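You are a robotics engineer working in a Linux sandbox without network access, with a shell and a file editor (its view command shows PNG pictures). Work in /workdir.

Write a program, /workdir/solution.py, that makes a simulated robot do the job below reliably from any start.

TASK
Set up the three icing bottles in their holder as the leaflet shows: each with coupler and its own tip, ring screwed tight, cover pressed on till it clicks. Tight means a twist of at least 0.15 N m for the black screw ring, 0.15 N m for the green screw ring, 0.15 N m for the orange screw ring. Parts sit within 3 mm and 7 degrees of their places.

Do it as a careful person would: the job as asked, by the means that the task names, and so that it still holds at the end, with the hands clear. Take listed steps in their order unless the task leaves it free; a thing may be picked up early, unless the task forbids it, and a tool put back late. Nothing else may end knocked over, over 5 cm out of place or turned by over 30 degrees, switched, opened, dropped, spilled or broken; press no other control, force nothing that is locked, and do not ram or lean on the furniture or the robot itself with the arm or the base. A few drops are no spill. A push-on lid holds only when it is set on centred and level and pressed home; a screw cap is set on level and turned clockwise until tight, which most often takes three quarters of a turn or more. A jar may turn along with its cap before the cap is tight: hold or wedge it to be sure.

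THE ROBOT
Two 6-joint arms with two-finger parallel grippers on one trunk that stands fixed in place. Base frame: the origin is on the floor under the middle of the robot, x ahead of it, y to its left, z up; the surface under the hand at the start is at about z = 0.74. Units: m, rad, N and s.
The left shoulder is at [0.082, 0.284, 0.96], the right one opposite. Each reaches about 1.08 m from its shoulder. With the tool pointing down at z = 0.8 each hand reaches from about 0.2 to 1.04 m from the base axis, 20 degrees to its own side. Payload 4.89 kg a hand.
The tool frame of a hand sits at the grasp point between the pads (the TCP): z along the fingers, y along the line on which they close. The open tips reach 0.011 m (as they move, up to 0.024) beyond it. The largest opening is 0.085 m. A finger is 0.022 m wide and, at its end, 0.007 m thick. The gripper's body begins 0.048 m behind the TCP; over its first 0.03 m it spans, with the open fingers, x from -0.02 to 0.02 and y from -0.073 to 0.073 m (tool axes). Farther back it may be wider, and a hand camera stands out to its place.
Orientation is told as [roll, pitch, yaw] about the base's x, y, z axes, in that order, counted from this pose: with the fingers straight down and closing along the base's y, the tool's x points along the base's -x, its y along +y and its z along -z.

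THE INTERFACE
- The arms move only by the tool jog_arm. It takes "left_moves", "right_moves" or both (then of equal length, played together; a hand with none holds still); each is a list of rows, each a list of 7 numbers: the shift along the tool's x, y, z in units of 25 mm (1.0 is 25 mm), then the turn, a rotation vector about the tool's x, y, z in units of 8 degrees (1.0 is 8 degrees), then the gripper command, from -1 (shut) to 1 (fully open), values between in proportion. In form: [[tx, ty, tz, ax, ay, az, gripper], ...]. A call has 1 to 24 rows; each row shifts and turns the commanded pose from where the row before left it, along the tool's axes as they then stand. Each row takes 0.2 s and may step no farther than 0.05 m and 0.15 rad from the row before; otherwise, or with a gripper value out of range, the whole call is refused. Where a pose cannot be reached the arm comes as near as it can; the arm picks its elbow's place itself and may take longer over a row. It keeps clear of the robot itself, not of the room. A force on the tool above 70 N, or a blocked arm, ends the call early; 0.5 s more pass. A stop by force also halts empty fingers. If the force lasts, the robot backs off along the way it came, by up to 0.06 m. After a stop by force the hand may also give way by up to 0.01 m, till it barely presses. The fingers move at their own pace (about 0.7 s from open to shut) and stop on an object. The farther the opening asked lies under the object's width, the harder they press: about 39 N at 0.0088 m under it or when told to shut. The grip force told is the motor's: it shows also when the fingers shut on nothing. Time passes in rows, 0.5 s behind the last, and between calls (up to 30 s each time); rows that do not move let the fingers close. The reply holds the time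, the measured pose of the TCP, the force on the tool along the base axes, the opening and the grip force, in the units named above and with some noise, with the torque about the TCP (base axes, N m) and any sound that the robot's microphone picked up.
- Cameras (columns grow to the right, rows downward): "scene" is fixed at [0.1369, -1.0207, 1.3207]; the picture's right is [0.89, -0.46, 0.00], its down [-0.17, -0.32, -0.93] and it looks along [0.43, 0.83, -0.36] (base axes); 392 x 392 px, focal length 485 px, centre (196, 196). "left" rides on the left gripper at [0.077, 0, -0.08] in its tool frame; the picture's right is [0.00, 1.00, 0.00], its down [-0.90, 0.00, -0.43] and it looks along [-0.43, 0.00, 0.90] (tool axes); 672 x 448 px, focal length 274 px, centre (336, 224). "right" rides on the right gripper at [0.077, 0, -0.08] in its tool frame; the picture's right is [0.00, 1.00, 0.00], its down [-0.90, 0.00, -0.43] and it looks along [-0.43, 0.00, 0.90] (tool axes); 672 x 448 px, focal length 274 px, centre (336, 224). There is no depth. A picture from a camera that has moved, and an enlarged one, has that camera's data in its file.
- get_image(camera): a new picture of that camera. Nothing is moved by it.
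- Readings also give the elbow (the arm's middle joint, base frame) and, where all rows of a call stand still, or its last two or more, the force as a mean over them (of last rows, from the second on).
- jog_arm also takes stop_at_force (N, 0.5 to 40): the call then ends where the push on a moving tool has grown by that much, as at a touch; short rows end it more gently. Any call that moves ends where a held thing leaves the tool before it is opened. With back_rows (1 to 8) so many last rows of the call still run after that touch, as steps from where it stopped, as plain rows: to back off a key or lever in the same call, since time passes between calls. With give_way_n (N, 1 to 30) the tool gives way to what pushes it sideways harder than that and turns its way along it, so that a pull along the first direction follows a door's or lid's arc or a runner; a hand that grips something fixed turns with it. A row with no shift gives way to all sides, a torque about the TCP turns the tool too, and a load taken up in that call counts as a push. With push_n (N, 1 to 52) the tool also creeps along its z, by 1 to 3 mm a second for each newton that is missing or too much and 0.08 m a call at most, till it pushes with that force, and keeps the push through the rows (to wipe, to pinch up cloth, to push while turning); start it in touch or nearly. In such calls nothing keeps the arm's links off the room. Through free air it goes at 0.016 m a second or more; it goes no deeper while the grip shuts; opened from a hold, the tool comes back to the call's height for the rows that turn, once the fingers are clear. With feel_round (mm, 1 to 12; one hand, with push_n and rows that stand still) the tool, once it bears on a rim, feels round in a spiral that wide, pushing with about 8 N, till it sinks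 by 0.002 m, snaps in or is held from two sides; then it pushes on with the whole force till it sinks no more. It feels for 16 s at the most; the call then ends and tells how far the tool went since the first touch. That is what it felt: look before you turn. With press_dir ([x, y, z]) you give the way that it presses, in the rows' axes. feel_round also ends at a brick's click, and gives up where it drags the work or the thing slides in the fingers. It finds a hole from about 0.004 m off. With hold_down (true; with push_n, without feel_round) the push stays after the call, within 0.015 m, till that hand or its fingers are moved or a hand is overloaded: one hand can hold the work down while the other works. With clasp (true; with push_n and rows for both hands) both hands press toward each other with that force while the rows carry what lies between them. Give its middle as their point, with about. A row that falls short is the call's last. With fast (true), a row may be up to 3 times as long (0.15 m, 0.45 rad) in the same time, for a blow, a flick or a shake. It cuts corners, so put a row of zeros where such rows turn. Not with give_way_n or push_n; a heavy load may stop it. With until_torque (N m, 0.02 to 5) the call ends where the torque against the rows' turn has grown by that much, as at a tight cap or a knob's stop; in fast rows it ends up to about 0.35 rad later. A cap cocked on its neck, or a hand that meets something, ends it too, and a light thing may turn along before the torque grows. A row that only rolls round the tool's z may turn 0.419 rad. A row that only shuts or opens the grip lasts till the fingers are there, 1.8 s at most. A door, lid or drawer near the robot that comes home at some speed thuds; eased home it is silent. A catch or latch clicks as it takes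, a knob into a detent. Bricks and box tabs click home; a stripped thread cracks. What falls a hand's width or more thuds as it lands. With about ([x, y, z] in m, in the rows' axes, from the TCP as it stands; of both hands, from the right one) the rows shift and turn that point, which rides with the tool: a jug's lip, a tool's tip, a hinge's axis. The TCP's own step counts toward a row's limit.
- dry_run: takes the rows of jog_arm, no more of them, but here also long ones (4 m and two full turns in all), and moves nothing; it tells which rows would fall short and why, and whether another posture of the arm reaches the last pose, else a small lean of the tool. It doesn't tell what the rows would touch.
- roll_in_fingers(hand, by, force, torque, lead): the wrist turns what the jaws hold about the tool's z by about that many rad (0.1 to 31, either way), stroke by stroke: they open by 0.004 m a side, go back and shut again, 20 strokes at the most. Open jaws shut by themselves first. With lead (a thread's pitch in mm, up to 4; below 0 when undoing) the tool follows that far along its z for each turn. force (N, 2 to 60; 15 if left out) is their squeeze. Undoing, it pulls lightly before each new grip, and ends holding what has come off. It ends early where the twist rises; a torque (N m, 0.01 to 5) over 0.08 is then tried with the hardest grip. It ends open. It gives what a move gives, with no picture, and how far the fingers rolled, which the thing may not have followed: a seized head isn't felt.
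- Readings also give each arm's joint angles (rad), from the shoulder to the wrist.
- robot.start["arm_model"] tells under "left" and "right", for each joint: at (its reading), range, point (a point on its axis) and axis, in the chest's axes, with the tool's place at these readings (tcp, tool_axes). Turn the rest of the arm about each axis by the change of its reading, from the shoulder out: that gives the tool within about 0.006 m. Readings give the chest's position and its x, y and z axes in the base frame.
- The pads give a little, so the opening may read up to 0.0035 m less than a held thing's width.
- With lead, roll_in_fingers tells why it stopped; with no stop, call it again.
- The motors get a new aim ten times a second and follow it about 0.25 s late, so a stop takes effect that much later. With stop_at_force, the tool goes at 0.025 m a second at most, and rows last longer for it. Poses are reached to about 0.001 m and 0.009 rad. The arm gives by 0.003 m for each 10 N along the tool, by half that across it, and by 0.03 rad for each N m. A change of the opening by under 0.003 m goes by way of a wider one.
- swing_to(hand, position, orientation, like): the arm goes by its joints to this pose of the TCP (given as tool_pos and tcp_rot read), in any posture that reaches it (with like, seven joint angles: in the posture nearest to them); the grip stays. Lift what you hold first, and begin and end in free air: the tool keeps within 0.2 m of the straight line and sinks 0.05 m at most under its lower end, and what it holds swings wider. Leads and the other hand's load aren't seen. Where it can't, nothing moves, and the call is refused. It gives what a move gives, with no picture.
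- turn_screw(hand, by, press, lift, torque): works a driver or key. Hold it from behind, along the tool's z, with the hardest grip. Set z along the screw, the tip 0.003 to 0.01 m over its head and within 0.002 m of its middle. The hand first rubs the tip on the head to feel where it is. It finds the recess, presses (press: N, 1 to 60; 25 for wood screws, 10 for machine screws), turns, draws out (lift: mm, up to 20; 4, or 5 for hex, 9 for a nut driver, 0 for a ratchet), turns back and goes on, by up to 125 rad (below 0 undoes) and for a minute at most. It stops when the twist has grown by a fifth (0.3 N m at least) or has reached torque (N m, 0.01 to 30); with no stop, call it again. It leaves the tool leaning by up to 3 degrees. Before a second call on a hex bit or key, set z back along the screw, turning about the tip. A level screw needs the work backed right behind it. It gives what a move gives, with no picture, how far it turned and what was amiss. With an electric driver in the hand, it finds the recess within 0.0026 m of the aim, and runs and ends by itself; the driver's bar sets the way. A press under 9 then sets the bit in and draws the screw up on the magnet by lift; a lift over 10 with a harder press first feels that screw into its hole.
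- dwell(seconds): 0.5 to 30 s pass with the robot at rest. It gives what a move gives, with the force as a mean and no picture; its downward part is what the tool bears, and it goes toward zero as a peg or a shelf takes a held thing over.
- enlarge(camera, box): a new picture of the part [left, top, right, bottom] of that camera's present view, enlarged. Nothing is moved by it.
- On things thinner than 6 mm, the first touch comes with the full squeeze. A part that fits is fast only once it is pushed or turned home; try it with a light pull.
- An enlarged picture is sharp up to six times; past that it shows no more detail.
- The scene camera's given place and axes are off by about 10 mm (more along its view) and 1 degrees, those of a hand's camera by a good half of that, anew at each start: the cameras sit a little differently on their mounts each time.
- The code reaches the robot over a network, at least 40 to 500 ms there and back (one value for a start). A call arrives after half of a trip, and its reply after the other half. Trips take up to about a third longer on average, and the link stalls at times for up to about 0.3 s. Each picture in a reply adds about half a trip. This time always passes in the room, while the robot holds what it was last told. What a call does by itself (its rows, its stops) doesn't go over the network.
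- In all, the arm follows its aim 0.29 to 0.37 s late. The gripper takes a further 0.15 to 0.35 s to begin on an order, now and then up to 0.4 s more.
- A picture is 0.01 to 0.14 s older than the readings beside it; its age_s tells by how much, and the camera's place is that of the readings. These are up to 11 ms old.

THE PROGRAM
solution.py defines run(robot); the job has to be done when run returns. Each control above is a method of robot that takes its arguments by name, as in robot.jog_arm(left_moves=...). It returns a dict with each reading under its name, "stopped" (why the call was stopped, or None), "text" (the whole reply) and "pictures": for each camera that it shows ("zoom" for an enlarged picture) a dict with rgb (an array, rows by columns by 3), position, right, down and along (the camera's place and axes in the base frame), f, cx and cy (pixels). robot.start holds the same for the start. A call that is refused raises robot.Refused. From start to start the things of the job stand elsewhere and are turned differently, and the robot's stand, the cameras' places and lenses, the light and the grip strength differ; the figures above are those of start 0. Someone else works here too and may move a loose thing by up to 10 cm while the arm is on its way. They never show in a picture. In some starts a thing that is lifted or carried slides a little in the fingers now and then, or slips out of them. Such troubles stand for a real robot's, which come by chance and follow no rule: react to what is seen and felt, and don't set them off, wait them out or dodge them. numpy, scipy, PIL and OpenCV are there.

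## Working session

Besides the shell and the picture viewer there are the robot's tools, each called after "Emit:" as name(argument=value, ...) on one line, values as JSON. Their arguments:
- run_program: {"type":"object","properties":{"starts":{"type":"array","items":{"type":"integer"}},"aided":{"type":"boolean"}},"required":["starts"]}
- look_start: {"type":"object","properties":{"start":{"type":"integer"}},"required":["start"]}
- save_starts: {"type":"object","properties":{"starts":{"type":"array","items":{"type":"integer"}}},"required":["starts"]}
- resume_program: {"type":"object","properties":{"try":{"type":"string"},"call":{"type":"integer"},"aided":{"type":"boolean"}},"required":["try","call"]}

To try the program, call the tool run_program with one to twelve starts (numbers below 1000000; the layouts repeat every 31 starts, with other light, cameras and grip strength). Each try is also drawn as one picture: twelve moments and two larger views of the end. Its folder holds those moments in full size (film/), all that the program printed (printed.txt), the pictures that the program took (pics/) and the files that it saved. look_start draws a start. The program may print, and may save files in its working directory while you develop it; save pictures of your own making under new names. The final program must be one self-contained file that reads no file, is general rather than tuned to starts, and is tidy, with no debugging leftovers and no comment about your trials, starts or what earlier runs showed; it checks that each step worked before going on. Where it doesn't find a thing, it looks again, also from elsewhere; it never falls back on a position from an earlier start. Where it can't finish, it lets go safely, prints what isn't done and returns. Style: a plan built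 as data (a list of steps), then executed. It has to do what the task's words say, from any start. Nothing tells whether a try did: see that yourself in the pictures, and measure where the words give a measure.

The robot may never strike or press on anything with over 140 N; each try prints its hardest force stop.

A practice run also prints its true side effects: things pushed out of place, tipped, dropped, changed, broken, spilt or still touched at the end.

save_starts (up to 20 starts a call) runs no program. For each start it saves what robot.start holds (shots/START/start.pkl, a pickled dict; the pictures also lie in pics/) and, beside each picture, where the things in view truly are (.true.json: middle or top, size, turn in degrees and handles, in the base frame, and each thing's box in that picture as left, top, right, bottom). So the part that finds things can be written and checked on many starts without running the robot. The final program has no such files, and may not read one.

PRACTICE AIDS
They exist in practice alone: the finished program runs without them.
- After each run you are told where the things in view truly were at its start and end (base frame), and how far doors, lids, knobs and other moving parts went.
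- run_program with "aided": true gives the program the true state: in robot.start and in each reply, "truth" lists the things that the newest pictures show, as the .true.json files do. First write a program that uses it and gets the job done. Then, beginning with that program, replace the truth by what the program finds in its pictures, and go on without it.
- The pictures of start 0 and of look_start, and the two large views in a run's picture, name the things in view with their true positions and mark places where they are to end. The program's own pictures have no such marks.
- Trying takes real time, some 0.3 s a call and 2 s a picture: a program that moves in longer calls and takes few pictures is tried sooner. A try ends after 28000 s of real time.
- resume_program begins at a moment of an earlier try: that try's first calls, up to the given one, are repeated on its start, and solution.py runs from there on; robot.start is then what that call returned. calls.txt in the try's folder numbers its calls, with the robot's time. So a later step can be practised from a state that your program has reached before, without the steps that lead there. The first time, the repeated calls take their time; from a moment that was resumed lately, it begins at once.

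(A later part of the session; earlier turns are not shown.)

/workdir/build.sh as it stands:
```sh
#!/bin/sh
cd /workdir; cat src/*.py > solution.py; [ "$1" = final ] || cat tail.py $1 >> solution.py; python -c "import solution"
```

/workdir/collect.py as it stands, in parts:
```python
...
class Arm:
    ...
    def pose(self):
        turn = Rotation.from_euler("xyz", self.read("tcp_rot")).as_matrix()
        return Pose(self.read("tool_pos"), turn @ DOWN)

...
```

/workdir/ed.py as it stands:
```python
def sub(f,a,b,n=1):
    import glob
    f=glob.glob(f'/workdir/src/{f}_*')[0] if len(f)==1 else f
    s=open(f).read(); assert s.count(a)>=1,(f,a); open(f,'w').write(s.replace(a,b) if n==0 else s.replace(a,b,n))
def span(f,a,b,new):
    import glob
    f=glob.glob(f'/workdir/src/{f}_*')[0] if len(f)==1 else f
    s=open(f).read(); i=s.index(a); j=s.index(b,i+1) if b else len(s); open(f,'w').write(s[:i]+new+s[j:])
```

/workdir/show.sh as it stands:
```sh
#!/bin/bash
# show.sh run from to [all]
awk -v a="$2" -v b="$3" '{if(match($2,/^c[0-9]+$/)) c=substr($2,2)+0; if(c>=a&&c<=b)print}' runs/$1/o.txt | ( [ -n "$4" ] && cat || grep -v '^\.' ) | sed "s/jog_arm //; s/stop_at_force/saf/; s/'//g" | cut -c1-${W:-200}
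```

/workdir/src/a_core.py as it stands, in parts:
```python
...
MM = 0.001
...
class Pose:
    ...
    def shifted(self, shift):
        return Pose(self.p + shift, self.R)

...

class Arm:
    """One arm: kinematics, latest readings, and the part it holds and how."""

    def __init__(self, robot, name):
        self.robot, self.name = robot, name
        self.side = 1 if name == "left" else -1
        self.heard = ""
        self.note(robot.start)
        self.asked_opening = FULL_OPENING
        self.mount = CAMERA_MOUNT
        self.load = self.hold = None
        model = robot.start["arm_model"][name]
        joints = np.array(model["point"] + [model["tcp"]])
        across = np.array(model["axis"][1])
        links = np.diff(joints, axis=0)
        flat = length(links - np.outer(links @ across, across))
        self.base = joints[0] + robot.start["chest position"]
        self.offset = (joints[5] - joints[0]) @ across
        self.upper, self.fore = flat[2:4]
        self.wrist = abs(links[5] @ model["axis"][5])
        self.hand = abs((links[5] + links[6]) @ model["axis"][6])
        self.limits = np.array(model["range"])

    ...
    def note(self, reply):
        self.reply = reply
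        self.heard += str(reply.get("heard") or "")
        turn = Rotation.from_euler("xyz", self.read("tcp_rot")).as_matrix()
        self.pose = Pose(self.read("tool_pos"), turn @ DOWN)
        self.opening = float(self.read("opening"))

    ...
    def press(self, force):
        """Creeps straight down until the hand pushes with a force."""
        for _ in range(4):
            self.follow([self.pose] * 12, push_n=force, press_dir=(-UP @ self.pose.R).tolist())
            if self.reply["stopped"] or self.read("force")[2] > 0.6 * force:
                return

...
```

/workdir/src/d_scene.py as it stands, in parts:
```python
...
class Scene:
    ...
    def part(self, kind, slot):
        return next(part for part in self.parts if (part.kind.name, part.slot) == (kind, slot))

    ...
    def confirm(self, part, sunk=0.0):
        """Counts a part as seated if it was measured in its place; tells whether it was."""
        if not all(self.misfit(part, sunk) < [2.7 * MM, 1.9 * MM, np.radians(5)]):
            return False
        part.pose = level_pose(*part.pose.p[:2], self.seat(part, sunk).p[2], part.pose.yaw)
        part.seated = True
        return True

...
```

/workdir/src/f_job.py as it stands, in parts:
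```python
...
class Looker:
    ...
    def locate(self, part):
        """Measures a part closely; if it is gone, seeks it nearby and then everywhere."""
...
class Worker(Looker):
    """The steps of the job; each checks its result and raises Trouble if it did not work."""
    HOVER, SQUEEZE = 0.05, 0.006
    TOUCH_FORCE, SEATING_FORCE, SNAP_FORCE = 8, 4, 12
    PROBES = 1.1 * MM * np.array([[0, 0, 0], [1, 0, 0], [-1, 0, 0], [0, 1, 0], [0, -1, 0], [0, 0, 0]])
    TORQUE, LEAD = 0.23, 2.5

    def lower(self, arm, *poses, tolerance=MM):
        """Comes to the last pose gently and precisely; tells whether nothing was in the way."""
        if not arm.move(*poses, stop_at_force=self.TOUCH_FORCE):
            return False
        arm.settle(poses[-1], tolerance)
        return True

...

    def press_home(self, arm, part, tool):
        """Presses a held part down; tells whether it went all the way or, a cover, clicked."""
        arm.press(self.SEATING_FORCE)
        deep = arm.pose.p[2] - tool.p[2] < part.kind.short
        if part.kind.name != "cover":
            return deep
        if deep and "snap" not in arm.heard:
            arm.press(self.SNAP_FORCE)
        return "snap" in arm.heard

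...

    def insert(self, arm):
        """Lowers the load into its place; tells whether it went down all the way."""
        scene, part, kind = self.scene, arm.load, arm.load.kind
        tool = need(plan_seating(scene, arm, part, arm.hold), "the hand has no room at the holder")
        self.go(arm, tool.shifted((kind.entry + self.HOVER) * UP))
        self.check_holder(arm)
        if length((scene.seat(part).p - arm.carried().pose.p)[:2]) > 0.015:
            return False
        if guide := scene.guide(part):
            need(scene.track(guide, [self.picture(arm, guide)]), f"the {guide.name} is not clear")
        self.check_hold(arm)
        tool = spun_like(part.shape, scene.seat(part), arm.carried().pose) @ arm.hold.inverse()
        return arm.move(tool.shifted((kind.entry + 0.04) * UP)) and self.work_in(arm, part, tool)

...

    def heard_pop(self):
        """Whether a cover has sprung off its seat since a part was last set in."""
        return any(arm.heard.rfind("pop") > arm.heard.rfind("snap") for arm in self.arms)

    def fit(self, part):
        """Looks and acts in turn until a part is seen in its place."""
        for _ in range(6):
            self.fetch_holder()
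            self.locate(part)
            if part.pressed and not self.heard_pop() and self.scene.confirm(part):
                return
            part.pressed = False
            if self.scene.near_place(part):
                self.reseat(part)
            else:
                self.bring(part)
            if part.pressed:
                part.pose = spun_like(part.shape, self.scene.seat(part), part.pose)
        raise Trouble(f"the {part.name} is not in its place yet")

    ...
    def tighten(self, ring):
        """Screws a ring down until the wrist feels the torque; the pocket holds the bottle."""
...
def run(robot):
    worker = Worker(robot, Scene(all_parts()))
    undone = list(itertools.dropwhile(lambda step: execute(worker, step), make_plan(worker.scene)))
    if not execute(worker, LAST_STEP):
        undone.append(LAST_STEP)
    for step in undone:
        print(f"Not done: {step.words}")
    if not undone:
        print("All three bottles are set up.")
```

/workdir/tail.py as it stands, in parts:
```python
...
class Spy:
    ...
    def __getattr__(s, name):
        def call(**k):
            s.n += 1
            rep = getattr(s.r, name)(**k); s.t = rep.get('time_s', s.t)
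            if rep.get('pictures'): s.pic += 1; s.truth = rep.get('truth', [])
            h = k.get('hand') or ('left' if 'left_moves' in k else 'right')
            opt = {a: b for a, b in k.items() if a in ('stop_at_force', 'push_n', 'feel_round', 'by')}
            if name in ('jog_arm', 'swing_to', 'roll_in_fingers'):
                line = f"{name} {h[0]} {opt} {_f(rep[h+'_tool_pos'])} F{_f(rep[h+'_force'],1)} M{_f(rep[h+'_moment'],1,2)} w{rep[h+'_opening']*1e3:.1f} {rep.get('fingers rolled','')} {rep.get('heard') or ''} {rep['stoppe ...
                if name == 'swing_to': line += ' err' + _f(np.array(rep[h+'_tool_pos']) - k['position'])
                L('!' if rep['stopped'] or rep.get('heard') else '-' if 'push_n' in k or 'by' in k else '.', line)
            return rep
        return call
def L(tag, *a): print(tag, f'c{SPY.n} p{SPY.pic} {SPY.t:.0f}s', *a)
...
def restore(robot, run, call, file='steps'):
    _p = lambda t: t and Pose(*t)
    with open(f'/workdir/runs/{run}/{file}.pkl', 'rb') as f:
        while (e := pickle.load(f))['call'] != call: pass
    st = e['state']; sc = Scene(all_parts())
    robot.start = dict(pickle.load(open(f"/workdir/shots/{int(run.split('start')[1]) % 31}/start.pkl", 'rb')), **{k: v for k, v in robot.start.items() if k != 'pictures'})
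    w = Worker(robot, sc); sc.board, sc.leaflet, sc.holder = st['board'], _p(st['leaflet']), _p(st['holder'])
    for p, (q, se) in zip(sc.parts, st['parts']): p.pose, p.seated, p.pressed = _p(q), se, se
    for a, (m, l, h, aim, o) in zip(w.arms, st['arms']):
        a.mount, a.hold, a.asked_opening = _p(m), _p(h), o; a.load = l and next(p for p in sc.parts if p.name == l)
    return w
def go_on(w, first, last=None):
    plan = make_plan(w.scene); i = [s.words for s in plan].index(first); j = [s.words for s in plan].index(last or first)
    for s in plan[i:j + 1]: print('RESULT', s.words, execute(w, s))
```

```bash
cd /workdir && cat > e_.py <<'EOF'
from ed import *
sub('a','''class Arm:''','''class Listener:
    """The robot, with a record of the sounds that its replies tell of."""

    def __init__(self, robot):
        self.robot, self.start, self.Refused = robot, robot.start, robot.Refused
        self.sounds = ""

    def __getattr__(self, control):
        def call(**arguments):
            reply = getattr(self.robot, control)(**arguments)
            self.sounds += str(reply.get("heard") or "")
            return reply
        return call

    def clicked(self):
        """Whether a cover was heard to snap on, and has not popped off since."""
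        return self.sounds.rfind("snap") > self.sounds.rfind("pop")


class Arm:''')
sub('a','''        self.heard = ""
''','')
sub('a','''        self.heard += str(reply.get("heard") or "")
''','')
span('f','    def press_home','    def insert','''    def is_home(self, part):
        """Whether a part went all the way down or, if it is a cover, has clicked."""
        return self.robot.clicked() if part.kind.name == "cover" else part.pressed

    def work_in(self, arm, part, tool):
        """Presses a held part home, trying a little to each side if it catches."""
        for probe in self.PROBES:
            aim = tool.shifted(np.r_[probe, part.kind.entry + 3 * MM])
            if not self.is_home(part) and self.lower(arm, aim, tolerance=0.3 * MM):
                arm.press(self.SEATING_FORCE)
                part.pressed = arm.pose.p[2] - tool.p[2] < part.kind.short
                if part.pressed and not self.is_home(part):
                    arm.press(self.SNAP_FORCE)
        return self.is_home(part)

''')
span('f','    PROBES =','    TORQUE','''    PROBES = 1.1 * MM * np.array([[0, 0], [1, 0], [-1, 0], [0, 1], [0, -1], [0, 0]])
''')
span('f','    def heard_pop','    def fit','')
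sub('f','''            if part.pressed and not self.heard_pop() and self.scene.confirm(part):
''','''            if self.is_home(part) and self.scene.confirm(part):
                self.robot.sounds = ""
''')
sub('f','''            if part.pressed:
                part.pose = spun''','''            if self.is_home(part):
                part.pose = spun''')
sub('f','Worker(robot, Scene','Worker(Listener(robot), Scene')
sub('tail.py','w = Worker(robot, sc)','w = Worker(Listener(robot), sc)')
sub('tail.py','''            return rep
''','''            elif rep.get('heard'): L('!', name, rep['heard'])
            return rep
''')
EOF
python e_.py
cat > x.py <<'EOF'
def _run(robot):
    w = restore(robot, '015_start4', 580, 'meta'); p = w.scene.part('ring', 1)
    w.locate(p)
    try: w.tighten(p)
    except Trouble as e: print('RESULT', e)
EOF
./build.sh x.py
```

```text
(no output)
```

Emit:
resume_program(try="015_start4", call=580, aided=true)

```text
start 4: the program ran to its end; ended at 1271 s after 23 calls; force stops 0; side effects: none; picture: runs/017_start4/film.png
truly, at the start (base frame, m): bottle holder middle [0.73, 0.008, 0.768], turned -90.0 degrees; black icing bottle middle [0.854, 0.056, 0.798], turned -10.0 degrees; tip coupler middle [0.655, -0.017, 0.763], turned -22.0 degrees; silver round tip middle [0.866, -0.183, 0.769], turned 41.0 degrees; green icing bottle middle [0.863, 0.481, 0.762], turned 116.0 degrees; tip coupler middle [0.629, 0.131, 0.763], turned 102.0 degrees; gold grass tip middle [0.607, -0.155, 0.765], turned -90.0 degrees; orange icing bottle middle [0.858, 0.183, 0.798], turned -104.0 degrees; tip coupler middle [0.539, -0.007, 0.751], turned -60.0 degrees; pink star tip middle [0.654, -0.194, 0.769], turned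 87.0 degrees; black screw ring middle [0.769, -0.322, 0.763], turned 2.0 degrees; black tip cover middle [0.826, -0.084, 0.769], turned -173.0 degrees; green screw ring middle [0.583, -0.242, 0.763], turned 14.0 degrees; green tip cover middle [0.739, -0.413, 0.757], turned 13.0 degrees; orange screw ring middle [0.603, -0.394, 0.758], turned 82.0 degrees; orange tip cover middle [0.613, -0.079, 0.769], turned -19.0 degrees
truly, at the end (base frame, m): bottle holder middle [0.73, 0.008, 0.768], turned -90.0 degrees; black icing bottle middle [0.731, 0.092, 0.806], turned 1.0 degrees; tip coupler middle [0.731, 0.092, 0.855], turned -3.0 degrees; silver round tip middle [0.731, 0.092, 0.871], turned 46.0 degrees; green icing bottle middle [0.73, 0.008, 0.806], turned -180.0 degrees; tip coupler middle [0.73, 0.008, 0.855], turned 98.0 degrees; gold grass tip middle [0.73, 0.008, 0.867], turned -92.0 degrees; orange icing bottle middle [0.73, -0.076, 0.806], turned -89.0 degrees; tip coupler middle [0.73, -0.076, 0.855], turned -61.0 degrees; pink star tip middle [0.73, -0.076, 0.871], turned 88.0 degrees; black screw ring middle [0.731, 0.092, 0.853], turned -21.0 degrees; black tip cover middle [0.826, -0.084, 0.769], turned -173.0 degrees; green screw ring middle [0.73, 0.008, 0.853], turned 5.0 degrees; green tip cover middle [0.739, -0.413, 0.757], turned 13.0 degrees; orange screw ring middle [0.73, -0.076, 0.853], turned -174.0 degrees; orange tip cover middle [0.613, -0.079, 0.769], turned -19.0 degrees
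```

```bash
cd /workdir && W=260 ./show.sh 017_start4 0 200 | head -50
cat > x.py <<'EOF'
def _run(robot):
    w = restore(robot, '015_start4', 580, 'meta')
    go_on(w, 'fit the orange ring')
EOF
./build.sh x.py
```

```text
t c4 p2 1149s track orange ring True 2 0.67 0.81 [731.1 -74.6 852.7] t10.7 d[0.3 0.4 -1.1]   TRUE orange screw [0.1 -0.3 0.5] t11
t c6 p3 1152s holder True [0.84 0.32] [-0.1 -0.16 0.0] 0.04
- c11 p3 1191s roll_in_fingers r {by: 8} [730.9 -75.3 870.0] F[-0.4 -0.7 -0.1] M[0.02 0.01 -0.03] w57.3 7.994  
- c14 p3 1228s roll_in_fingers r {by: 8} [730.0 -75.8 869.1] F[-0.4 0.2 -0.7] M[-0.02 -0.01 0.02] w54.9 7.994  
! c17 p3 1262s roll_in_fingers r {by: 8} [730.6 -75.7 870.1] F[0.5 -0.4 -0.1] M[0.03 0.02 -0.02] w54.4 4.433  the twist at the wrist rose to the torque asked for
t c23 p5 1271s track orange ring True 2 0.79 0.80 [730.1 -75.9 842.0] t0.0 d[-0.8 -0.1 0.0]   TRUE orange screw [-0.1 -0.1 0.0] t0
# c23 p5 1271s end real 231
```

Emit:
resume_program(try="015_start4", call=580, aided=true)

```text
start 4: the program ran to its end; ended at 1252 s after 76 calls; force stops 0; side effects: none; picture: runs/018_start4/film.png
truly, at the start (base frame, m): bottle holder middle [0.73, 0.008, 0.768], turned -90.0 degrees; black icing bottle middle [0.854, 0.056, 0.798], turned -10.0 degrees; tip coupler middle [0.655, -0.017, 0.763], turned -22.0 degrees; silver round tip middle [0.866, -0.183, 0.769], turned 41.0 degrees; green icing bottle middle [0.863, 0.481, 0.762], turned 116.0 degrees; tip coupler middle [0.629, 0.131, 0.763], turned 102.0 degrees; gold grass tip middle [0.607, -0.155, 0.765], turned -90.0 degrees; orange icing bottle middle [0.858, 0.183, 0.798], turned -104.0 degrees; tip coupler middle [0.539, -0.007, 0.751],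 turned -60.0 degrees; pink star tip middle [0.654, -0.194, 0.769], turned 87.0 degrees; black screw ring middle [0.769, -0.322, 0.763], turned 2.0 degrees; black tip cover middle [0.826, -0.084, 0.769], turned -173.0 degrees; green screw ring middle [0.583, -0.242, 0.763], turned 14.0 degrees; green tip cover middle [0.739, -0.413, 0.757], turned 13.0 degrees; orange screw ring middle [0.603, -0.394, 0.758], turned 82.0 degrees; orange tip cover middle [0.613, -0.079, 0.769], turned -19.0 degrees
truly, at the end (base frame, m): bottle holder middle [0.73, 0.008, 0.768], turned -90.0 degrees; black icing bottle middle [0.731, 0.092, 0.806], turned 1.0 degrees; silver round tip middle [0.731, 0.091, 0.871], turned 45.0 degrees; green icing bottle middle [0.73, 0.008, 0.806], turned -180.0 degrees; gold grass tip middle [0.73, 0.008, 0.867], turned -92.0 degrees; orange icing bottle middle [0.731, -0.075, 0.806], turned -90.0 degrees; tip coupler middle [0.731, -0.075, 0.855], turned -60.0 degrees; pink star tip middle [0.731, -0.075, 0.871], turned 86.0 degrees; black screw ring middle [0.731, 0.092, 0.853], turned -21.0 degrees; black tip cover middle [0.826, -0.084, 0.769], turned -173.0 degrees; green screw ring middle [0.73, 0.008, 0.853], turned 5.0 degrees; green tip cover middle [0.739, -0.413, 0.757], turned 13.0 degrees; orange screw ring middle [0.731, -0.075, 0.86], turned -26.0 degrees; orange tip cover middle [0.613, -0.079, 0.769], turned -19.0 degrees; icing board middle [0.73, 0.008, 0.746], turned -90.0 degrees; icing leaflet middle [1.042, -0.045, 0.873], turned -96.0 degrees
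```

```bash
cd /workdir && W=200 ./show.sh 018_start4 0 200 | head -50
```

```text
# c0 p0 0s fit the orange ring real 0 cpu 1
t c4 p2 1149s track orange ring True 2 0.60 0.78 [731.1 -74.5 852.3] t10.9 d[0.3 0.5 -1.4]   TRUE orange screw [0.1 -0.5 0.9] t11
reseat orange ring
t c6 p3 1152s holder True [0.84 0.34] [-0.45 0.08 0.0] 0.11
- c16 p3 1168s r {push_n: 4} [730.6 -75.6 878.7] F[1.5 -0.8 0.4] M[0.03 0.05 0.01] w39.1   
- c17 p3 1171s r {push_n: 4} [730.8 -75.6 878.4] F[-1.1 0.2 3.8] M[0.01 0.01 0.0] w39.1   
t c23 p5 1179s track orange ring True 2 0.51 0.81 [731.1 -74.4 852.8] t11.7 d[0.5 1.1 3.3]   TRUE orange screw [0.1 -0.3 0.4] t12
reseat orange ring
t c25 p6 1182s holder True [0.83 0.32] [0.07 -0.27 0.0] -0.05
- c31 p6 1194s r {push_n: 4} [730.6 -75.7 880.7] F[-0.7 -0.7 3.7] M[-0.08 0.0 -0.01] w38.5   
- c38 p6 1204s r {push_n: 4} [731.9 -75.4 883.1] F[-1.2 0.1 3.7] M[-0.05 0.05 -0.01] w38.5   
- c53 p6 1220s r {push_n: 4} [729.8 -75.6 878.2] F[-1.4 0.5 5.6] M[-0.07 0.05 -0.01] w38.5   
- c56 p6 1226s r {push_n: 4} [730.8 -74.1 883.1] F[-0.4 -0.2 3.4] M[-0.09 0.0 -0.02] w38.5   
- c65 p6 1237s r {push_n: 4} [731.1 -76.6 878.8] F[0.0 -0.2 4.5] M[0.01 0.01 0.04] w38.5   
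- c70 p6 1244s r {push_n: 4} [731.1 -75.7 877.9] F[-0.4 -0.6 5.7] M[-0.08 0.06 0.02] w38.5   
t c76 p8 1252s track orange ring True 2 0.80 0.79 [730.6 -75.3 849.5] t0.0 d[-0.0 0.6 0.0]   TRUE orange screw [0.4 0.3 -0.5] t0
RESULT fit the orange ring True
# c76 p8 1252s end real 129
```

```bash
cd /workdir && ./build.sh
```

```text
(no output)
```

Emit:
run_program(starts=[33,13,19,20,21,23,26,27,28,9], aided=true)

```text
start 33: the program ran to its end; ended at 1684 s after 771 calls; force stops 0; side effects: none; picture: runs/019_start33/film.png
truly, at the start (base frame, m): bottle holder middle [0.889, 0.021, 0.768], turned -105.0 degrees; black icing bottle middle [0.937, 0.224, 0.798], turned 176.0 degrees; tip coupler middle [0.791, 0.317, 0.763], turned -155.0 degrees; silver round tip middle [0.689, 0.149, 0.769], turned -140.0 degrees; green icing bottle middle [0.661, 0.377, 0.798], turned -83.0 degrees; tip coupler middle [0.748, 0.209, 0.763], turned -4.0 degrees; gold grass tip middle [0.622, -0.265, 0.765], turned -63.0 degrees; orange icing bottle middle [0.944, 0.443, 0.798], turned 138.0 degrees; tip coupler middle [0.986, 0.32, 0.75], turned 78.0 degrees; pink star tip middle [0.623, -0.217, 0.769], turned 20.0 degrees; black screw ring middle [0.648, 0.078, 0.763], turned -80.0 degrees; black tip cover middle [0.777, -0.197, 0.769], turned -78.0 degrees; green screw ring middle [0.605, 0.015, 0.759], turned -14.0 degrees; green tip cover middle [0.769, -0.418, 0.753], turned 40.0 degrees; orange screw ring middle [0.898, -0.16, 0.763], turned 132.0 degrees; orange tip cover middle [0.823, -0.278, 0.769], turned -166.0 degrees
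truly, at the end (base frame, m): bottle holder middle [0.846, 0.057, 0.768], turned -105.0 degrees; black icing bottle middle [0.867, 0.138, 0.806], turned 165.0 degrees; green icing bottle middle [0.846, 0.057, 0.806], turned -104.0 degrees; gold grass tip middle [0.846, 0.057, 0.867], turned 17.0 degrees; orange icing bottle middle [0.824, -0.024, 0.806], turned 165.0 degrees; pink star tip middle [0.824, -0.024, 0.871], turned -66.0 degrees; black screw ring middle [0.867, 0.138, 0.853], turned -101.0 degrees; black tip cover middle [0.867, 0.138, 0.875], turned -72.0 degrees; green screw ring middle [0.846, 0.057, 0.853], turned -40.0 degrees; green tip cover middle [0.846, 0.057, 0.875], turned -164.0 degrees; orange screw ring middle [0.824, -0.024, 0.853], turned 61.0 degrees; orange tip cover middle [0.824, -0.024, 0.875], turned -169.0 degrees

start 13: the program ran to its end; ended at 1983 s after 882 calls; force stops 0; side effects: none; picture: runs/019_start13/film.png
truly, at the start (base frame, m): bottle holder middle [0.71, 0.067, 0.768], turned -117.0 degrees; black icing bottle middle [0.54, 0.361, 0.798], turned -98.0 degrees; tip coupler middle [0.66, 0.285, 0.763], turned -173.0 degrees; silver round tip middle [0.536, -0.32, 0.769], turned -156.0 degrees; green icing bottle middle [0.553, 0.118, 0.798], turned -86.0 degrees; tip coupler middle [0.752, 0.38, 0.763], turned -93.0 degrees; gold grass tip middle [0.739, -0.113, 0.765], turned -45.0 degrees; orange icing bottle middle [0.794, 0.441, 0.798], turned 52.0 degrees; tip coupler middle [0.575, 0.043, 0.763], turned -92.0 degrees; pink star tip middle [0.871, 0.108, 0.757], turned 69.0 degrees; black screw ring middle [0.554, -0.154, 0.763], turned 123.0 degrees; black tip cover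 middle [0.6, -0.407, 0.754], turned -42.0 degrees; green screw ring middle [0.857, -0.229, 0.758], turned -30.0 degrees; green tip cover middle [0.79, -0.203, 0.769], turned -123.0 degrees; orange screw ring middle [0.829, -0.111, 0.763], turned 180.0 degrees; orange tip cover middle [0.731, -0.311, 0.769], turned -127.0 degrees
truly, at the end (base frame, m): bottle holder middle [0.71, 0.068, 0.768], turned -117.0 degrees; black icing bottle middle [0.748, 0.142, 0.806], turned -118.0 degrees; silver round tip middle [0.749, 0.143, 0.871], turned -158.0 degrees; green icing bottle middle [0.71, 0.068, 0.806], turned -118.0 degrees; gold grass tip middle [0.71, 0.068, 0.867], turned -42.0 degrees; orange icing bottle middle [0.671, -0.007, 0.806], turned 63.0 degrees; pink star tip middle [0.671, -0.007, 0.871], turned 72.0 degrees; black screw ring middle [0.748, 0.142, 0.853], turned 103.0 degrees; black tip cover middle [0.748, 0.142, 0.875], turned 142.0 degrees; green screw ring middle [0.71, 0.068, 0.853], turned -59.0 degrees; green tip cover middle [0.71, 0.068, 0.875], turned -120.0 degrees; orange screw ring middle [0.671, -0.007, 0.853], turned 161.0 degrees; orange tip cover middle [0.671, -0.007, 0.875], turned -33.0 degrees

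start 19: the program ran to its end; ended at 1369 s after 637 calls; force stops 0; side effects: none; picture: runs/019_start19/film.png
truly, at the start (base frame, m): bottle holder middle [0.625, -0.134, 0.768], turned -82.0 degrees; black icing bottle middle [0.528, 0.055, 0.798], turned 144.0 degrees; tip coupler middle [0.495, -0.024, 0.763], turned 9.0 degrees; silver round tip middle [0.791, -0.263, 0.769], turned -43.0 degrees; green icing bottle middle [0.792, 0.023, 0.798], turned 20.0 degrees; tip coupler middle [0.78, 0.328, 0.763], turned 127.0 degrees; gold grass tip middle [0.813, -0.13, 0.753], turned 20.0 degrees; orange icing bottle middle [0.493, 0.24, 0.798], turned 29.0 degrees; tip coupler middle [0.543, 0.318, 0.763], turned 79.0 degrees; pink star tip middle [0.721, 0.148, 0.769], turned -177.0 degrees; black screw ring middle [0.536, -0.395, 0.758], turned -82.0 degrees; black tip cover middle [0.468, -0.216, 0.769], turned -132.0 degrees; green screw ring middle [0.808, -0.042, 0.758], turned -84.0 degrees; green tip cover middle [0.718, -0.38, 0.769], turned 39.0 degrees; orange screw ring middle [0.723, 0.036, 0.763], turned 71.0 degrees; orange tip cover middle [0.515, -0.141, 0.769], turned -97.0 degrees
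truly, at the end (base frame, m): bottle holder middle [0.625, -0.134, 0.768], turned -83.0 degrees; black icing bottle middle [0.614, -0.05, 0.806], turned -171.0 degrees; silver round tip middle [0.614, -0.05, 0.871], turned 25.0 degrees; green icing bottle middle [0.625, -0.134, 0.806], turned 9.0 degrees; tip coupler middle [0.636, -0.217, 0.855], turned 122.0 degrees; gold grass tip middle [0.625, -0.135, 0.867], turned 25.0 degrees; orange icing bottle middle [0.636, -0.217, 0.806], turned 8.0 degrees; pink star tip middle [0.636, -0.218, 0.871], turned 177.0 degrees; black screw ring middle [0.614, -0.05, 0.853], turned 175.0 degrees; black tip cover middle [0.614, -0.05, 0.875], turned -71.0 degrees; green screw ring middle [0.625, -0.134, 0.853], turned -84.0 degrees; green tip cover middle [0.625, -0.134, 0.875], turned 35.0 degrees; orange screw ring middle [0.636, -0.217, 0.853], turned 59.0 degrees; orange tip cover middle [0.636, -0.217, 0.875], turned -101.0 degrees

start 20: the program ran to its end; ended at 1466 s after 652 calls; force stops 0; side effects: none; picture: runs/019_start20/film.png
truly, at the start (base frame, m): bottle holder middle [0.68, -0.092, 0.768], turned -90.0 degrees; black icing bottle middle [0.842, 0.241, 0.798], turned -77.0 degrees; tip coupler middle [0.862, -0.057, 0.751], turned -121.0 degrees; silver round tip middle [0.801, -0.289, 0.769], turned 149.0 degrees; green icing bottle middle [0.787, 0.153, 0.798], turned 155.0 degrees; tip coupler middle [0.749, 0.214, 0.763], turned 43.0 degrees; gold grass tip middle [0.531, -0.106, 0.765], turned -133.0 degrees; orange icing bottle middle [0.784, 0.084, 0.798], turned -79.0 degrees; tip coupler middle [0.529, 0.068, 0.763], turned -28.0 degrees; pink star tip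 middle [0.791, -0.117, 0.769], turned -146.0 degrees; black screw ring middle [0.535, -0.211, 0.763], turned -118.0 degrees; black tip cover middle [0.709, -0.401, 0.769], turned -63.0 degrees; green screw ring middle [0.86, -0.316, 0.757], turned 51.0 degrees; green tip cover middle [0.567, -0.437, 0.769], turned -18.0 degrees; orange screw ring middle [0.741, -0.315, 0.763], turned -100.0 degrees; orange tip cover middle [0.749, -0.504, 0.757], turned 124.0 degrees
truly, at the end (base frame, m): bottle holder middle [0.68, -0.092, 0.768], turned -90.0 degrees; black icing bottle middle [0.68, -0.008, 0.806], turned -91.0 degrees; silver round tip middle [0.68, -0.008, 0.871], turned 149.0 degrees; green icing bottle middle [0.68, -0.092, 0.806], turned 91.0 degrees; gold grass tip middle [0.68, -0.092, 0.867], turned -129.0 degrees; orange icing bottle middle [0.68, -0.175, 0.806], turned -90.0 degrees; tip coupler middle [0.68, -0.176, 0.855], turned -33.0 degrees; pink star tip middle [0.68, -0.176, 0.871], turned -180.0 degrees; black screw ring middle [0.68, -0.008, 0.853], turned -141.0 degrees; black tip cover middle [0.68, -0.008, 0.875], turned -65.0 degrees; green screw ring middle [0.68, -0.092, 0.853], turned 9.0 degrees; green tip cover middle [0.68, -0.092, 0.875], turned -23.0 degrees; orange screw ring middle [0.68, -0.175, 0.853], turned -112.0 degrees; orange tip cover middle [0.68, -0.175, 0.875], turned 35.0 degrees

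start 21: the program ran to its end; ended at 1328 s after 702 calls; force stops 0; side effects: none; picture: runs/019_start21/film.png
truly, at the start (base frame, m): bottle holder middle [0.64, 0.083, 0.768], turned 178.0 degrees; black icing bottle middle [0.554, 0.238, 0.798], turned 87.0 degrees; tip coupler middle [0.504, 0.285, 0.763], turned -172.0 degrees; silver round tip middle [0.761, -0.229, 0.757], turned 84.0 degrees; green icing bottle middle [0.442, 0.131, 0.798], turned 103.0 degrees; tip coupler middle [0.446, -0.024, 0.763], turned -177.0 degrees; gold grass tip middle [0.459, -0.405, 0.753], turned 76.0 degrees; orange icing bottle middle [0.461, 0.39, 0.798], turned -96.0 degrees; tip coupler middle [0.73, 0.17, 0.763], turned 177.0 degrees; pink star tip middle [0.653, -0.394, 0.757], turned -30.0 degrees; black screw ring middle [0.405, -0.182, 0.759], turned -127.0 degrees; black tip cover middle [0.717, -0.339, 0.769], turned 129.0 degrees; green screw ring middle [0.594, -0.204, 0.763], turned -131.0 degrees; green tip cover middle [0.708, -0.065, 0.769], turned 48.0 degrees; orange screw ring middle [0.453, -0.098, 0.763], turned -173.0 degrees; orange tip cover middle [0.534, -0.414, 0.757], turned -13.0 degrees
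truly, at the end (base frame, m): bottle holder middle [0.64, 0.083, 0.768], turned 178.0 degrees; black icing bottle middle [0.724, 0.081, 0.806], turned 90.0 degrees; tip coupler middle [0.723, 0.081, 0.855], turned -163.0 degrees; silver round tip middle [0.724, 0.081, 0.871], turned 82.0 degrees; green icing bottle middle [0.64, 0.083, 0.806], turned 88.0 degrees; tip coupler middle [0.639, 0.083, 0.855], turned -177.0 degrees; orange icing bottle middle [0.556, 0.086, 0.806], turned -90.0 degrees; tip coupler middle [0.556, 0.086, 0.855], turned 130.0 degrees; black tip cover middle [0.724, 0.081, 0.875], turned 130.0 degrees; green screw ring middle [0.64, 0.083, 0.853], turned -144.0 degrees; green tip cover middle [0.64, 0.083, 0.875], turned 47.0 degrees; orange screw ring middle [0.556, 0.086, 0.853], turned 173.0 degrees; orange tip cover middle [0.556, 0.086, 0.875], turned -92.0 degrees

start 23: the program ran to its end; ended at 1647 s after 687 calls; force stops 0; side effects: none; picture: runs/019_start23/film.png
truly, at the start (base frame, m): bottle holder middle [0.671, -0.087, 0.768], turned -176.0 degrees; black icing bottle middle [0.871, 0.21, 0.762], turned -165.0 degrees; tip coupler middle [0.548, 0.147, 0.763], turned 84.0 degrees; silver round tip middle [0.749, -0.356, 0.769], turned -83.0 degrees; green icing bottle middle [0.868, 0.069, 0.762], turned 2.0 degrees; tip coupler middle [0.496, 0.292, 0.763], turned -112.0 degrees; gold grass tip middle [0.468, -0.017, 0.765], turned 19.0 degrees; orange icing bottle middle [0.711, 0.119, 0.798], turned -86.0 degrees; tip coupler middle [0.491, 0.056, 0.763], turned -12.0 degrees; pink star tip middle [0.475, -0.101, 0.769], turned 141.0 degrees; black screw ring middle [0.785,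 -0.235, 0.763], turned 140.0 degrees; black tip cover middle [0.743, -0.471, 0.769], turned 42.0 degrees; green screw ring middle [0.647, -0.424, 0.763], turned -103.0 degrees; green tip cover middle [0.63, -0.57, 0.753], turned -49.0 degrees; orange screw ring middle [0.489, -0.219, 0.763], turned 21.0 degrees; orange tip cover middle [0.478, -0.289, 0.769], turned 171.0 degrees
truly, at the end (base frame, m): bottle holder middle [0.671, -0.087, 0.768], turned -176.0 degrees; black icing bottle middle [0.755, -0.081, 0.806], turned -84.0 degrees; green icing bottle middle [0.671, -0.086, 0.806], turned 94.0 degrees; gold grass tip middle [0.671, -0.087, 0.867], turned -59.0 degrees; orange icing bottle middle [0.587, -0.092, 0.806], turned -86.0 degrees; pink star tip middle [0.588, -0.093, 0.871], turned 54.0 degrees; black screw ring middle [0.755, -0.081, 0.853], turned -158.0 degrees; black tip cover middle [0.755, -0.081, 0.875], turned 40.0 degrees; green screw ring middle [0.671, -0.086, 0.853], turned -115.0 degrees; green tip cover middle [0.671, -0.086, 0.875], turned -92.0 degrees; orange screw ring middle [0.587, -0.092, 0.853], turned 5.0 degrees; orange tip cover middle [0.587, -0.092, 0.875], turned 85.0 degrees

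start 26: the program ran to its end; ended at 3089 s after 1388 calls; force stops 0; side effects: none; picture: runs/019_start26/film.png
truly, at the start (base frame, m): bottle holder middle [0.63, -0.092, 0.768], turned -90.0 degrees; black icing bottle middle [0.724, 0.124, 0.798], turned 177.0 degrees; tip coupler middle [0.447, -0.174, 0.751], turned 178.0 degrees; silver round tip middle [0.519, -0.347, 0.769], turned 139.0 degrees; green icing bottle middle [0.476, 0.129, 0.798], turned -155.0 degrees; tip coupler middle [0.481, 0.281, 0.763], turned 19.0 degrees; gold grass tip middle [0.571, -0.312, 0.765], turned 25.0 degrees; orange icing bottle middle [0.633, 0.226, 0.798], turned 34.0 degrees; tip coupler middle [0.807, -0.069, 0.753], turned -102.0 degrees; pink star tip middle [0.79, 0.012, 0.769], turned 13.0 degrees; black screw ring middle [0.514, -0.04, 0.763], turned -67.0 degrees; black tip cover middle [0.878, -0.371, 0.754], turned -74.0 degrees; green screw ring middle [0.491, -0.426, 0.763], turned 127.0 degrees; green tip cover middle [0.723, -0.195, 0.769], turned -98.0 degrees; orange screw ring middle [0.532, -0.103, 0.763], turned -175.0 degrees; orange tip cover middle [0.469, -0.279, 0.769], turned 165.0 degrees
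truly, at the end (base frame, m): bottle holder middle [0.63, -0.092, 0.768], turned -90.0 degrees; black icing bottle middle [0.63, -0.008, 0.806], turned -179.0 degrees; tip coupler middle [0.63, -0.008, 0.855], turned 174.0 degrees; silver round tip middle [0.63, -0.008, 0.871], turned 140.0 degrees; green icing bottle middle [0.63, -0.092, 0.806], turned 180.0 degrees; tip coupler middle [0.63, -0.092, 0.855], turned 19.0 degrees; gold grass tip middle [0.629, -0.092, 0.867], turned 28.0 degrees; orange icing bottle middle [0.63, -0.176, 0.806], turned -1.0 degrees; tip coupler middle [0.63, -0.176, 0.855], turned -100.0 degrees; pink star tip middle [0.63, -0.176, 0.871], turned -80.0 degrees; black screw ring middle [0.63, -0.008, 0.853], turned -61.0 degrees; black tip cover middle [0.878, -0.371, 0.754], turned -74.0 degrees; green screw ring middle [0.63, -0.092, 0.853], turned 113.0 degrees; green tip cover middle [0.611, 0.143, 0.769], turned -108.0 degrees; orange screw ring middle [0.63, -0.176, 0.853], turned 165.0 degrees; orange tip cover middle [0.57, -0.318, 0.769], turned 118.0 degrees

start 27: the program ran to its end; ended at 1392 s after 673 calls; force stops 0; side effects: none; picture: runs/019_start27/film.png
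truly, at the start (base frame, m): bottle holder middle [0.58, 0.118, 0.768], turned 177.0 degrees; black icing bottle middle [0.791, 0.347, 0.798], turned 49.0 degrees; tip coupler middle [0.552, -0.006, 0.763], turned -177.0 degrees; silver round tip middle [0.686, -0.063, 0.769], turned -131.0 degrees; green icing bottle middle [0.722, 0.23, 0.798], turned -120.0 degrees; tip coupler middle [0.519, -0.08, 0.763], turned -27.0 degrees; gold grass tip middle [0.526, -0.263, 0.765], turned 149.0 degrees; orange icing bottle middle [0.488, 0.014, 0.798], turned -180.0 degrees; tip coupler middle [0.516, 0.36, 0.753], turned 147.0 degrees; pink star tip middle [0.44, -0.249, 0.757], turned 3.0 degrees; black screw ring middle [0.76, -0.429, 0.763], turned -113.0 degrees; black tip cover middle [0.717, -0.171, 0.769], turned 46.0 degrees; green screw ring middle [0.791, -0.297, 0.763], turned 46.0 degrees; green tip cover middle [0.513, -0.143, 0.769], turned -45.0 degrees; orange screw ring middle [0.805, -0.22, 0.759], turned -56.0 degrees; orange tip cover middle [0.654, -0.426, 0.769], turned 12.0 degrees
truly, at the end (base frame, m): bottle holder middle [0.58, 0.118, 0.768], turned 177.0 degrees; black icing bottle middle [0.664, 0.113, 0.806], turned 85.0 degrees; tip coupler middle [0.664, 0.114, 0.855], turned -176.0 degrees; green icing bottle middle [0.58, 0.118, 0.806], turned -94.0 degrees; tip coupler middle [0.58, 0.118, 0.855], turned -32.0 degrees; gold grass tip middle [0.58, 0.118, 0.867], turned 151.0 degrees; orange icing bottle middle [0.496, 0.123, 0.806], turned 178.0 degrees; tip coupler middle [0.495, 0.123, 0.855], turned -128.0 degrees; black screw ring middle [0.664, 0.113, 0.853], turned -125.0 degrees; black tip cover middle [0.664, 0.113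, 0.875], turned 43.0 degrees; green screw ring middle [0.58, 0.118, 0.853], turned 90.0 degrees; green tip cover middle [0.58, 0.118, 0.875], turned -45.0 degrees; orange screw ring middle [0.496, 0.123, 0.853], turned -42.0 degrees; orange tip cover middle [0.496, 0.123, 0.875], turned 13.0 degrees

start 28: the program ran to its end; ended at 1561 s after 714 calls; force stops 0; side effects: none; picture: runs/019_start28/film.png
truly, at the start (base frame, m): bottle holder middle [0.652, 0.031, 0.768], turned 88.0 degrees; black icing bottle middle [0.872, 0.424, 0.762], turned -171.0 degrees; tip coupler middle [0.634, 0.447, 0.763], turned -37.0 degrees; silver round tip middle [0.771, 0.033, 0.769], turned -161.0 degrees; green icing bottle middle [0.596, 0.259, 0.798], turned -104.0 degrees; tip coupler middle [0.562, 0.443, 0.763], turned -155.0 degrees; gold grass tip middle [0.781, -0.273, 0.765], turned -111.0 degrees; orange icing bottle middle [0.47, 0.385, 0.798], turned -86.0 degrees; tip coupler middle [0.814, 0.282, 0.751], turned 122.0 degrees; pink star tip middle [0.709, -0.383, 0.747], turned 107.0 degrees; black screw ring middle [0.511, 0.022, 0.763], turned 174.0 degrees; black tip cover middle [0.765, -0.216, 0.769], turned -14.0 degrees; green screw ring middle [0.759, -0.059, 0.763], turned -27.0 degrees; green tip cover middle [0.785, -0.162, 0.769], turned -112.0 degrees; orange screw ring middle [0.452, -0.168, 0.758], turned 60.0 degrees; orange tip cover middle [0.517, -0.285, 0.769], turned -47.0 degrees
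truly, at the end (base frame, m): bottle holder middle [0.652, 0.031, 0.768], turned 88.0 degrees; black icing bottle middle [0.649, -0.053, 0.806], turned -1.0 degrees; tip coupler middle [0.652, 0.031, 0.855], turned -40.0 degrees; silver round tip middle [0.649, -0.053, 0.871], turned -160.0 degrees; green icing bottle middle [0.652, 0.031, 0.806], turned -92.0 degrees; tip coupler middle [0.654, 0.115, 0.855], turned -160.0 degrees; gold grass tip middle [0.652, 0.031, 0.867], turned 159.0 degrees; orange icing bottle middle [0.654, 0.115, 0.806], turned -92.0 degrees; pink star tip middle [0.654, 0.115, 0.871], turned 101.0 degrees; black screw ring middle [0.649, -0.053, 0.853], turned 161.0 degrees; black tip cover middle [0.649, -0.053, 0.875], turned -28.0 degrees; green screw ring middle [0.652, 0.031, 0.853], turned -75.0 degrees; green tip cover middle [0.652, 0.031, 0.875], turned 176.0 degrees; orange screw ring middle [0.654, 0.115, 0.853], turned 36.0 degrees; orange tip cover middle [0.654, 0.115, 0.875], turned -48.0 degrees

start 9: the program ran to its end; ended at 966 s after 471 calls; force stops 0; side effects: none; picture: runs/019_start9/film.png
truly, at the start (base frame, m): bottle holder middle [0.736, -0.075, 0.768], turned -178.0 degrees; black icing bottle middle [0.841, 0.191, 0.798], turned -21.0 degrees; tip coupler middle [0.704, 0.255, 0.763], turned 57.0 degrees; silver round tip middle [0.635, -0.248, 0.769], turned -109.0 degrees; green icing bottle middle [0.589, 0.133, 0.798], turned -111.0 degrees; tip coupler middle [0.496, 0.243, 0.751], turned 171.0 degrees; gold grass tip middle [0.544, -0.045, 0.765], turned -75.0 degrees; orange icing bottle middle [0.691, 0.194, 0.798], turned -158.0 degrees; tip coupler middle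 [0.641, 0.252, 0.763], turned 80.0 degrees; pink star tip middle [0.86, 0.028, 0.757], turned 125.0 degrees; black screw ring middle [0.704, -0.416, 0.751], turned 98.0 degrees; black tip cover middle [0.91, -0.322, 0.757], turned -48.0 degrees; green screw ring middle [0.5, -0.278, 0.757], turned -54.0 degrees; green tip cover middle [0.773, -0.368, 0.769], turned 76.0 degrees; orange screw ring middle [0.544, -0.123, 0.763], turned -144.0 degrees; orange tip cover middle [0.694, -0.293, 0.769], turned -127.0 degrees
truly, at the end (base frame, m): bottle holder middle [0.736, -0.075, 0.768], turned -178.0 degrees; black icing bottle middle [0.82, -0.073, 0.806], turned 2.0 degrees; tip coupler middle [0.652, -0.078, 0.855], turned 59.0 degrees; silver round tip middle [0.635, -0.248, 0.769], turned -109.0 degrees; green icing bottle middle [0.736, -0.075, 0.806], turned -88.0 degrees; tip coupler middle [0.736, -0.075, 0.855], turned 164.0 degrees; gold grass tip middle [0.544, -0.045, 0.765], turned -75.0 degrees; orange icing bottle middle [0.652, -0.078, 0.806], turned -178.0 degrees; tip coupler middle [0.82, -0.073, 0.855], turned 69.0 degrees; pink star tip middle [0.86, 0.028, 0.757], turned 125.0 degrees; black screw ring middle [0.704, -0.416, 0.751], turned 98.0 degrees; black tip cover middle [0.91, -0.322, 0.757], turned -48.0 degrees; green screw ring middle [0.5, -0.278, 0.757], turned -54.0 degrees; orange screw ring middle [0.544, -0.123, 0.763], turned -144.0 degrees; orange tip cover middle [0.694, -0.293, 0.769], turned -127.0 degrees
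```

```bash
cd /workdir; python odd.py 019 r
```

```text
== runs/019_start13 # c882 p241 1983s end real 1835
fit the silver round tip: the silver round tip has moved
g c526 p152 grasp green ring right direct=False lean19 hold-10 open53 [861.3 -230.1 773.2]
g c661 p183 grasp black cover right direct=False lean43 hold65 open47 [597.0 -399.1 769.2]
reseat orange cover
reseat orange cover
reseat orange cover
reseat orange cover
reseat orange cover
fit the orange cover: the orange cover is not in its place yet
reseat orange cover
reseat orange cover
reseat orange cover
reseat orange cover
== runs/019_start19 # c637 p197 1369s end real 1531
g c431 p140 grasp green ring right direct=False lean16 hold-10 open53 [811.9 -42.4 772.8]
== runs/019_start20 # c652 p197 1466s end real 1531
g c431 p140 grasp green ring right direct=False lean16 hold-10 open53 [863.6 -317.3 772.1]
== runs/019_start21 # c702 p192 1328s end real 1542
== runs/019_start23 # c687 p207 1647s end real 1673
g c87 p40 grasp black bottle left direct=False lean15 hold75 open60 [883.5 213.6 771.6]
g c139 p54 grasp green bottle left direct=False lean10 hold80 open60 [851.8 68.3 771.8]
g c616 p186 grasp green cover right direct=False lean45 hold60 open47 [630.6 -561.6 766.7]
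! c625 p187 r {stop_at_force: 4} [607.1 79.1 775.9] F[-0.1 0.2 0.7] w29.6   stopped in row 3 (right hand): the force on the tool changed by as much as was asked
== runs/019_start26 # c1388 p414 3088s end real 2831
g c532 p166 grasp black cover None
g c554 p173 grasp black cover None
g c576 p180 grasp black cover None
! c588 p183 r {stop_at_force: 4} [570.0 -317.1 778.1] F[-0.2 0.1 1.0] w29.5   stopped in row 3 (right hand): the force on the tool changed by as much as was asked
g c598 p187 grasp black cover None
g c620 p194 grasp black cover None
g c642 p201 grasp black cover None
fit the black cover: the black cover is not in its place yet
g c664 p208 grasp black cover None
g c688 p215 grasp black cover None
! c702 p218 l {stop_at_force: 4} [571.1 -317.3 779.0] F[-0.8 -0.7 -0.8] w29.8   stopped in row 3 (left hand): the force on the tool changed by as much as was asked
g c714 p222 grasp black cover None
g c740 p229 grasp black cover None
! c754 p232 l {stop_at_force: 4} [571.2 -316.0 778.4] F[0.4 -0.7 0.2] w30.0   stopped in row 3 (left hand): the force on the tool changed by as much as was asked
g c766 p236 grasp black cover None
g c790 p243 grasp black cover None
fit the black cover: the black cover is not in its place yet
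g c812 p250 grasp black cover None
g c834 p257 grasp black cover None
g c860 p264 grasp black cover None
g c886 p271 grasp black cover None
g c912 p278 grasp black cover None
g c934 p285 grasp black cover None
fit the black cover: the black cover is not in its place yet
g c956 p292 grasp black cover None
g c982 p299 grasp black cover None
g c1008 p306 grasp black cover None
g c1034 p313 grasp black cover None
g c1060 p320 grasp black cover None
g c1086 p327 grasp black cover None
! c1100 p330 l {stop_at_force: 4} [570.8 -317.7 779.0] F[-0.2 -0.4 -0.1] w29.5   stopped in row 3 (left hand): the force on the tool changed by as much as was asked
fit the black cover: the black cover is not in its place yet
g c1112 p334 grasp black cover None
g c1136 p341 grasp black cover None
! c1149 p344 r {stop_at_force: 4} [570.5 -316.3 778.2] F[-0.2 0.0 0.1] w30.0   stopped in row 3 (right hand): the force on the tool changed by as much as was asked
g c1160 p348 grasp black cover None
g c1182 p355 grasp black cover None
! c1194 p358 r {stop_at_force: 4} [568.3 -316.5 778.6] F[-0.6 -0.5 -0.1] w30.0   stopped in row 3 (right hand): the force on the tool changed by as much as was asked
g c1204 p362 grasp black cover None
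g c1226 p369 grasp black cover None
fit the black cover: the black cover is not in its place yet
g c1248 p376 grasp black cover None
g c1270 p383 grasp black cover None
g c1296 p390 grasp black cover None
g c1322 p397 grasp black cover None
g c1348 p404 grasp black cover None
g c1370 p411 grasp black cover None
fit the black cover: the black cover is not in its place yet
Not done: fit the black cover
== runs/019_start27 # c673 p197 1392s end real 1630
g c506 p153 grasp orange ring right direct=False lean15 hold-25 open53 [806.1 -223.7 774.0]
== runs/019_start28 # c714 p212 1561s end real 1672
g c86 p40 grasp black bottle left direct=False lean15 hold-75 open60 [887.3 426.8 770.9]
g c391 p122 grasp pink star tip right direct=False lean30 hold70 open37 [709.6 -383.2 768.5]
g c596 p176 grasp black cover right direct=False lean50 hold65 open47 [756.8 -215.7 782.2]
fit the black cover: the black cover has moved
g c606 p181 grasp black cover right direct=False lean50 hold65 open47 [757.1 -216.5 781.1]
fit the black cover: the black cover has moved
== runs/019_start33 # c771 p231 1684s end real 1728
g c273 p94 grasp coupler for t left direct=False lean12 hold125 open43 [983.2 316.4 770.7]
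g c292 p99 grasp coupler for t right direct=False lean37 hold25 open43 [653.2 -116.3 780.5]
fit the orange ring: the orange ring has moved
g c687 p210 grasp green cover right direct=False lean51 hold-55 open47 [769.9 -407.8 767.1]
== runs/019_start9 # c471 p181 966s end real 1122
g c342 p119 grasp silver round  left direct=False lean47 hold175 open37 [996.0 -66.6 774.6]
fit the silver round tip: the silver round tip has moved
g c364 p130 grasp silver round  left direct=False lean25 hold80 open37 [979.2 160.2 774.0]
fit the silver round tip: the silver round tip has moved
g c376 p135 grasp silver round  left direct=False lean43 hold50 open37 [983.1 176.7 766.7]
fit the silver round tip: the silver round tip has moved
g c386 p140 grasp silver round  left direct=False lean16 hold-65 open37 [990.3 170.5 770.9]
fit the silver round tip: the silver round tip has moved
fit the silver round tip: the silver round tip is not to be seen
g c467 p180 grasp silver round  right direct=False lean48 hold90 open37 [1061.9 -92.0 772.9]
fit the silver round tip: the silver round tip has moved
Not done: fit the silver round tip
```

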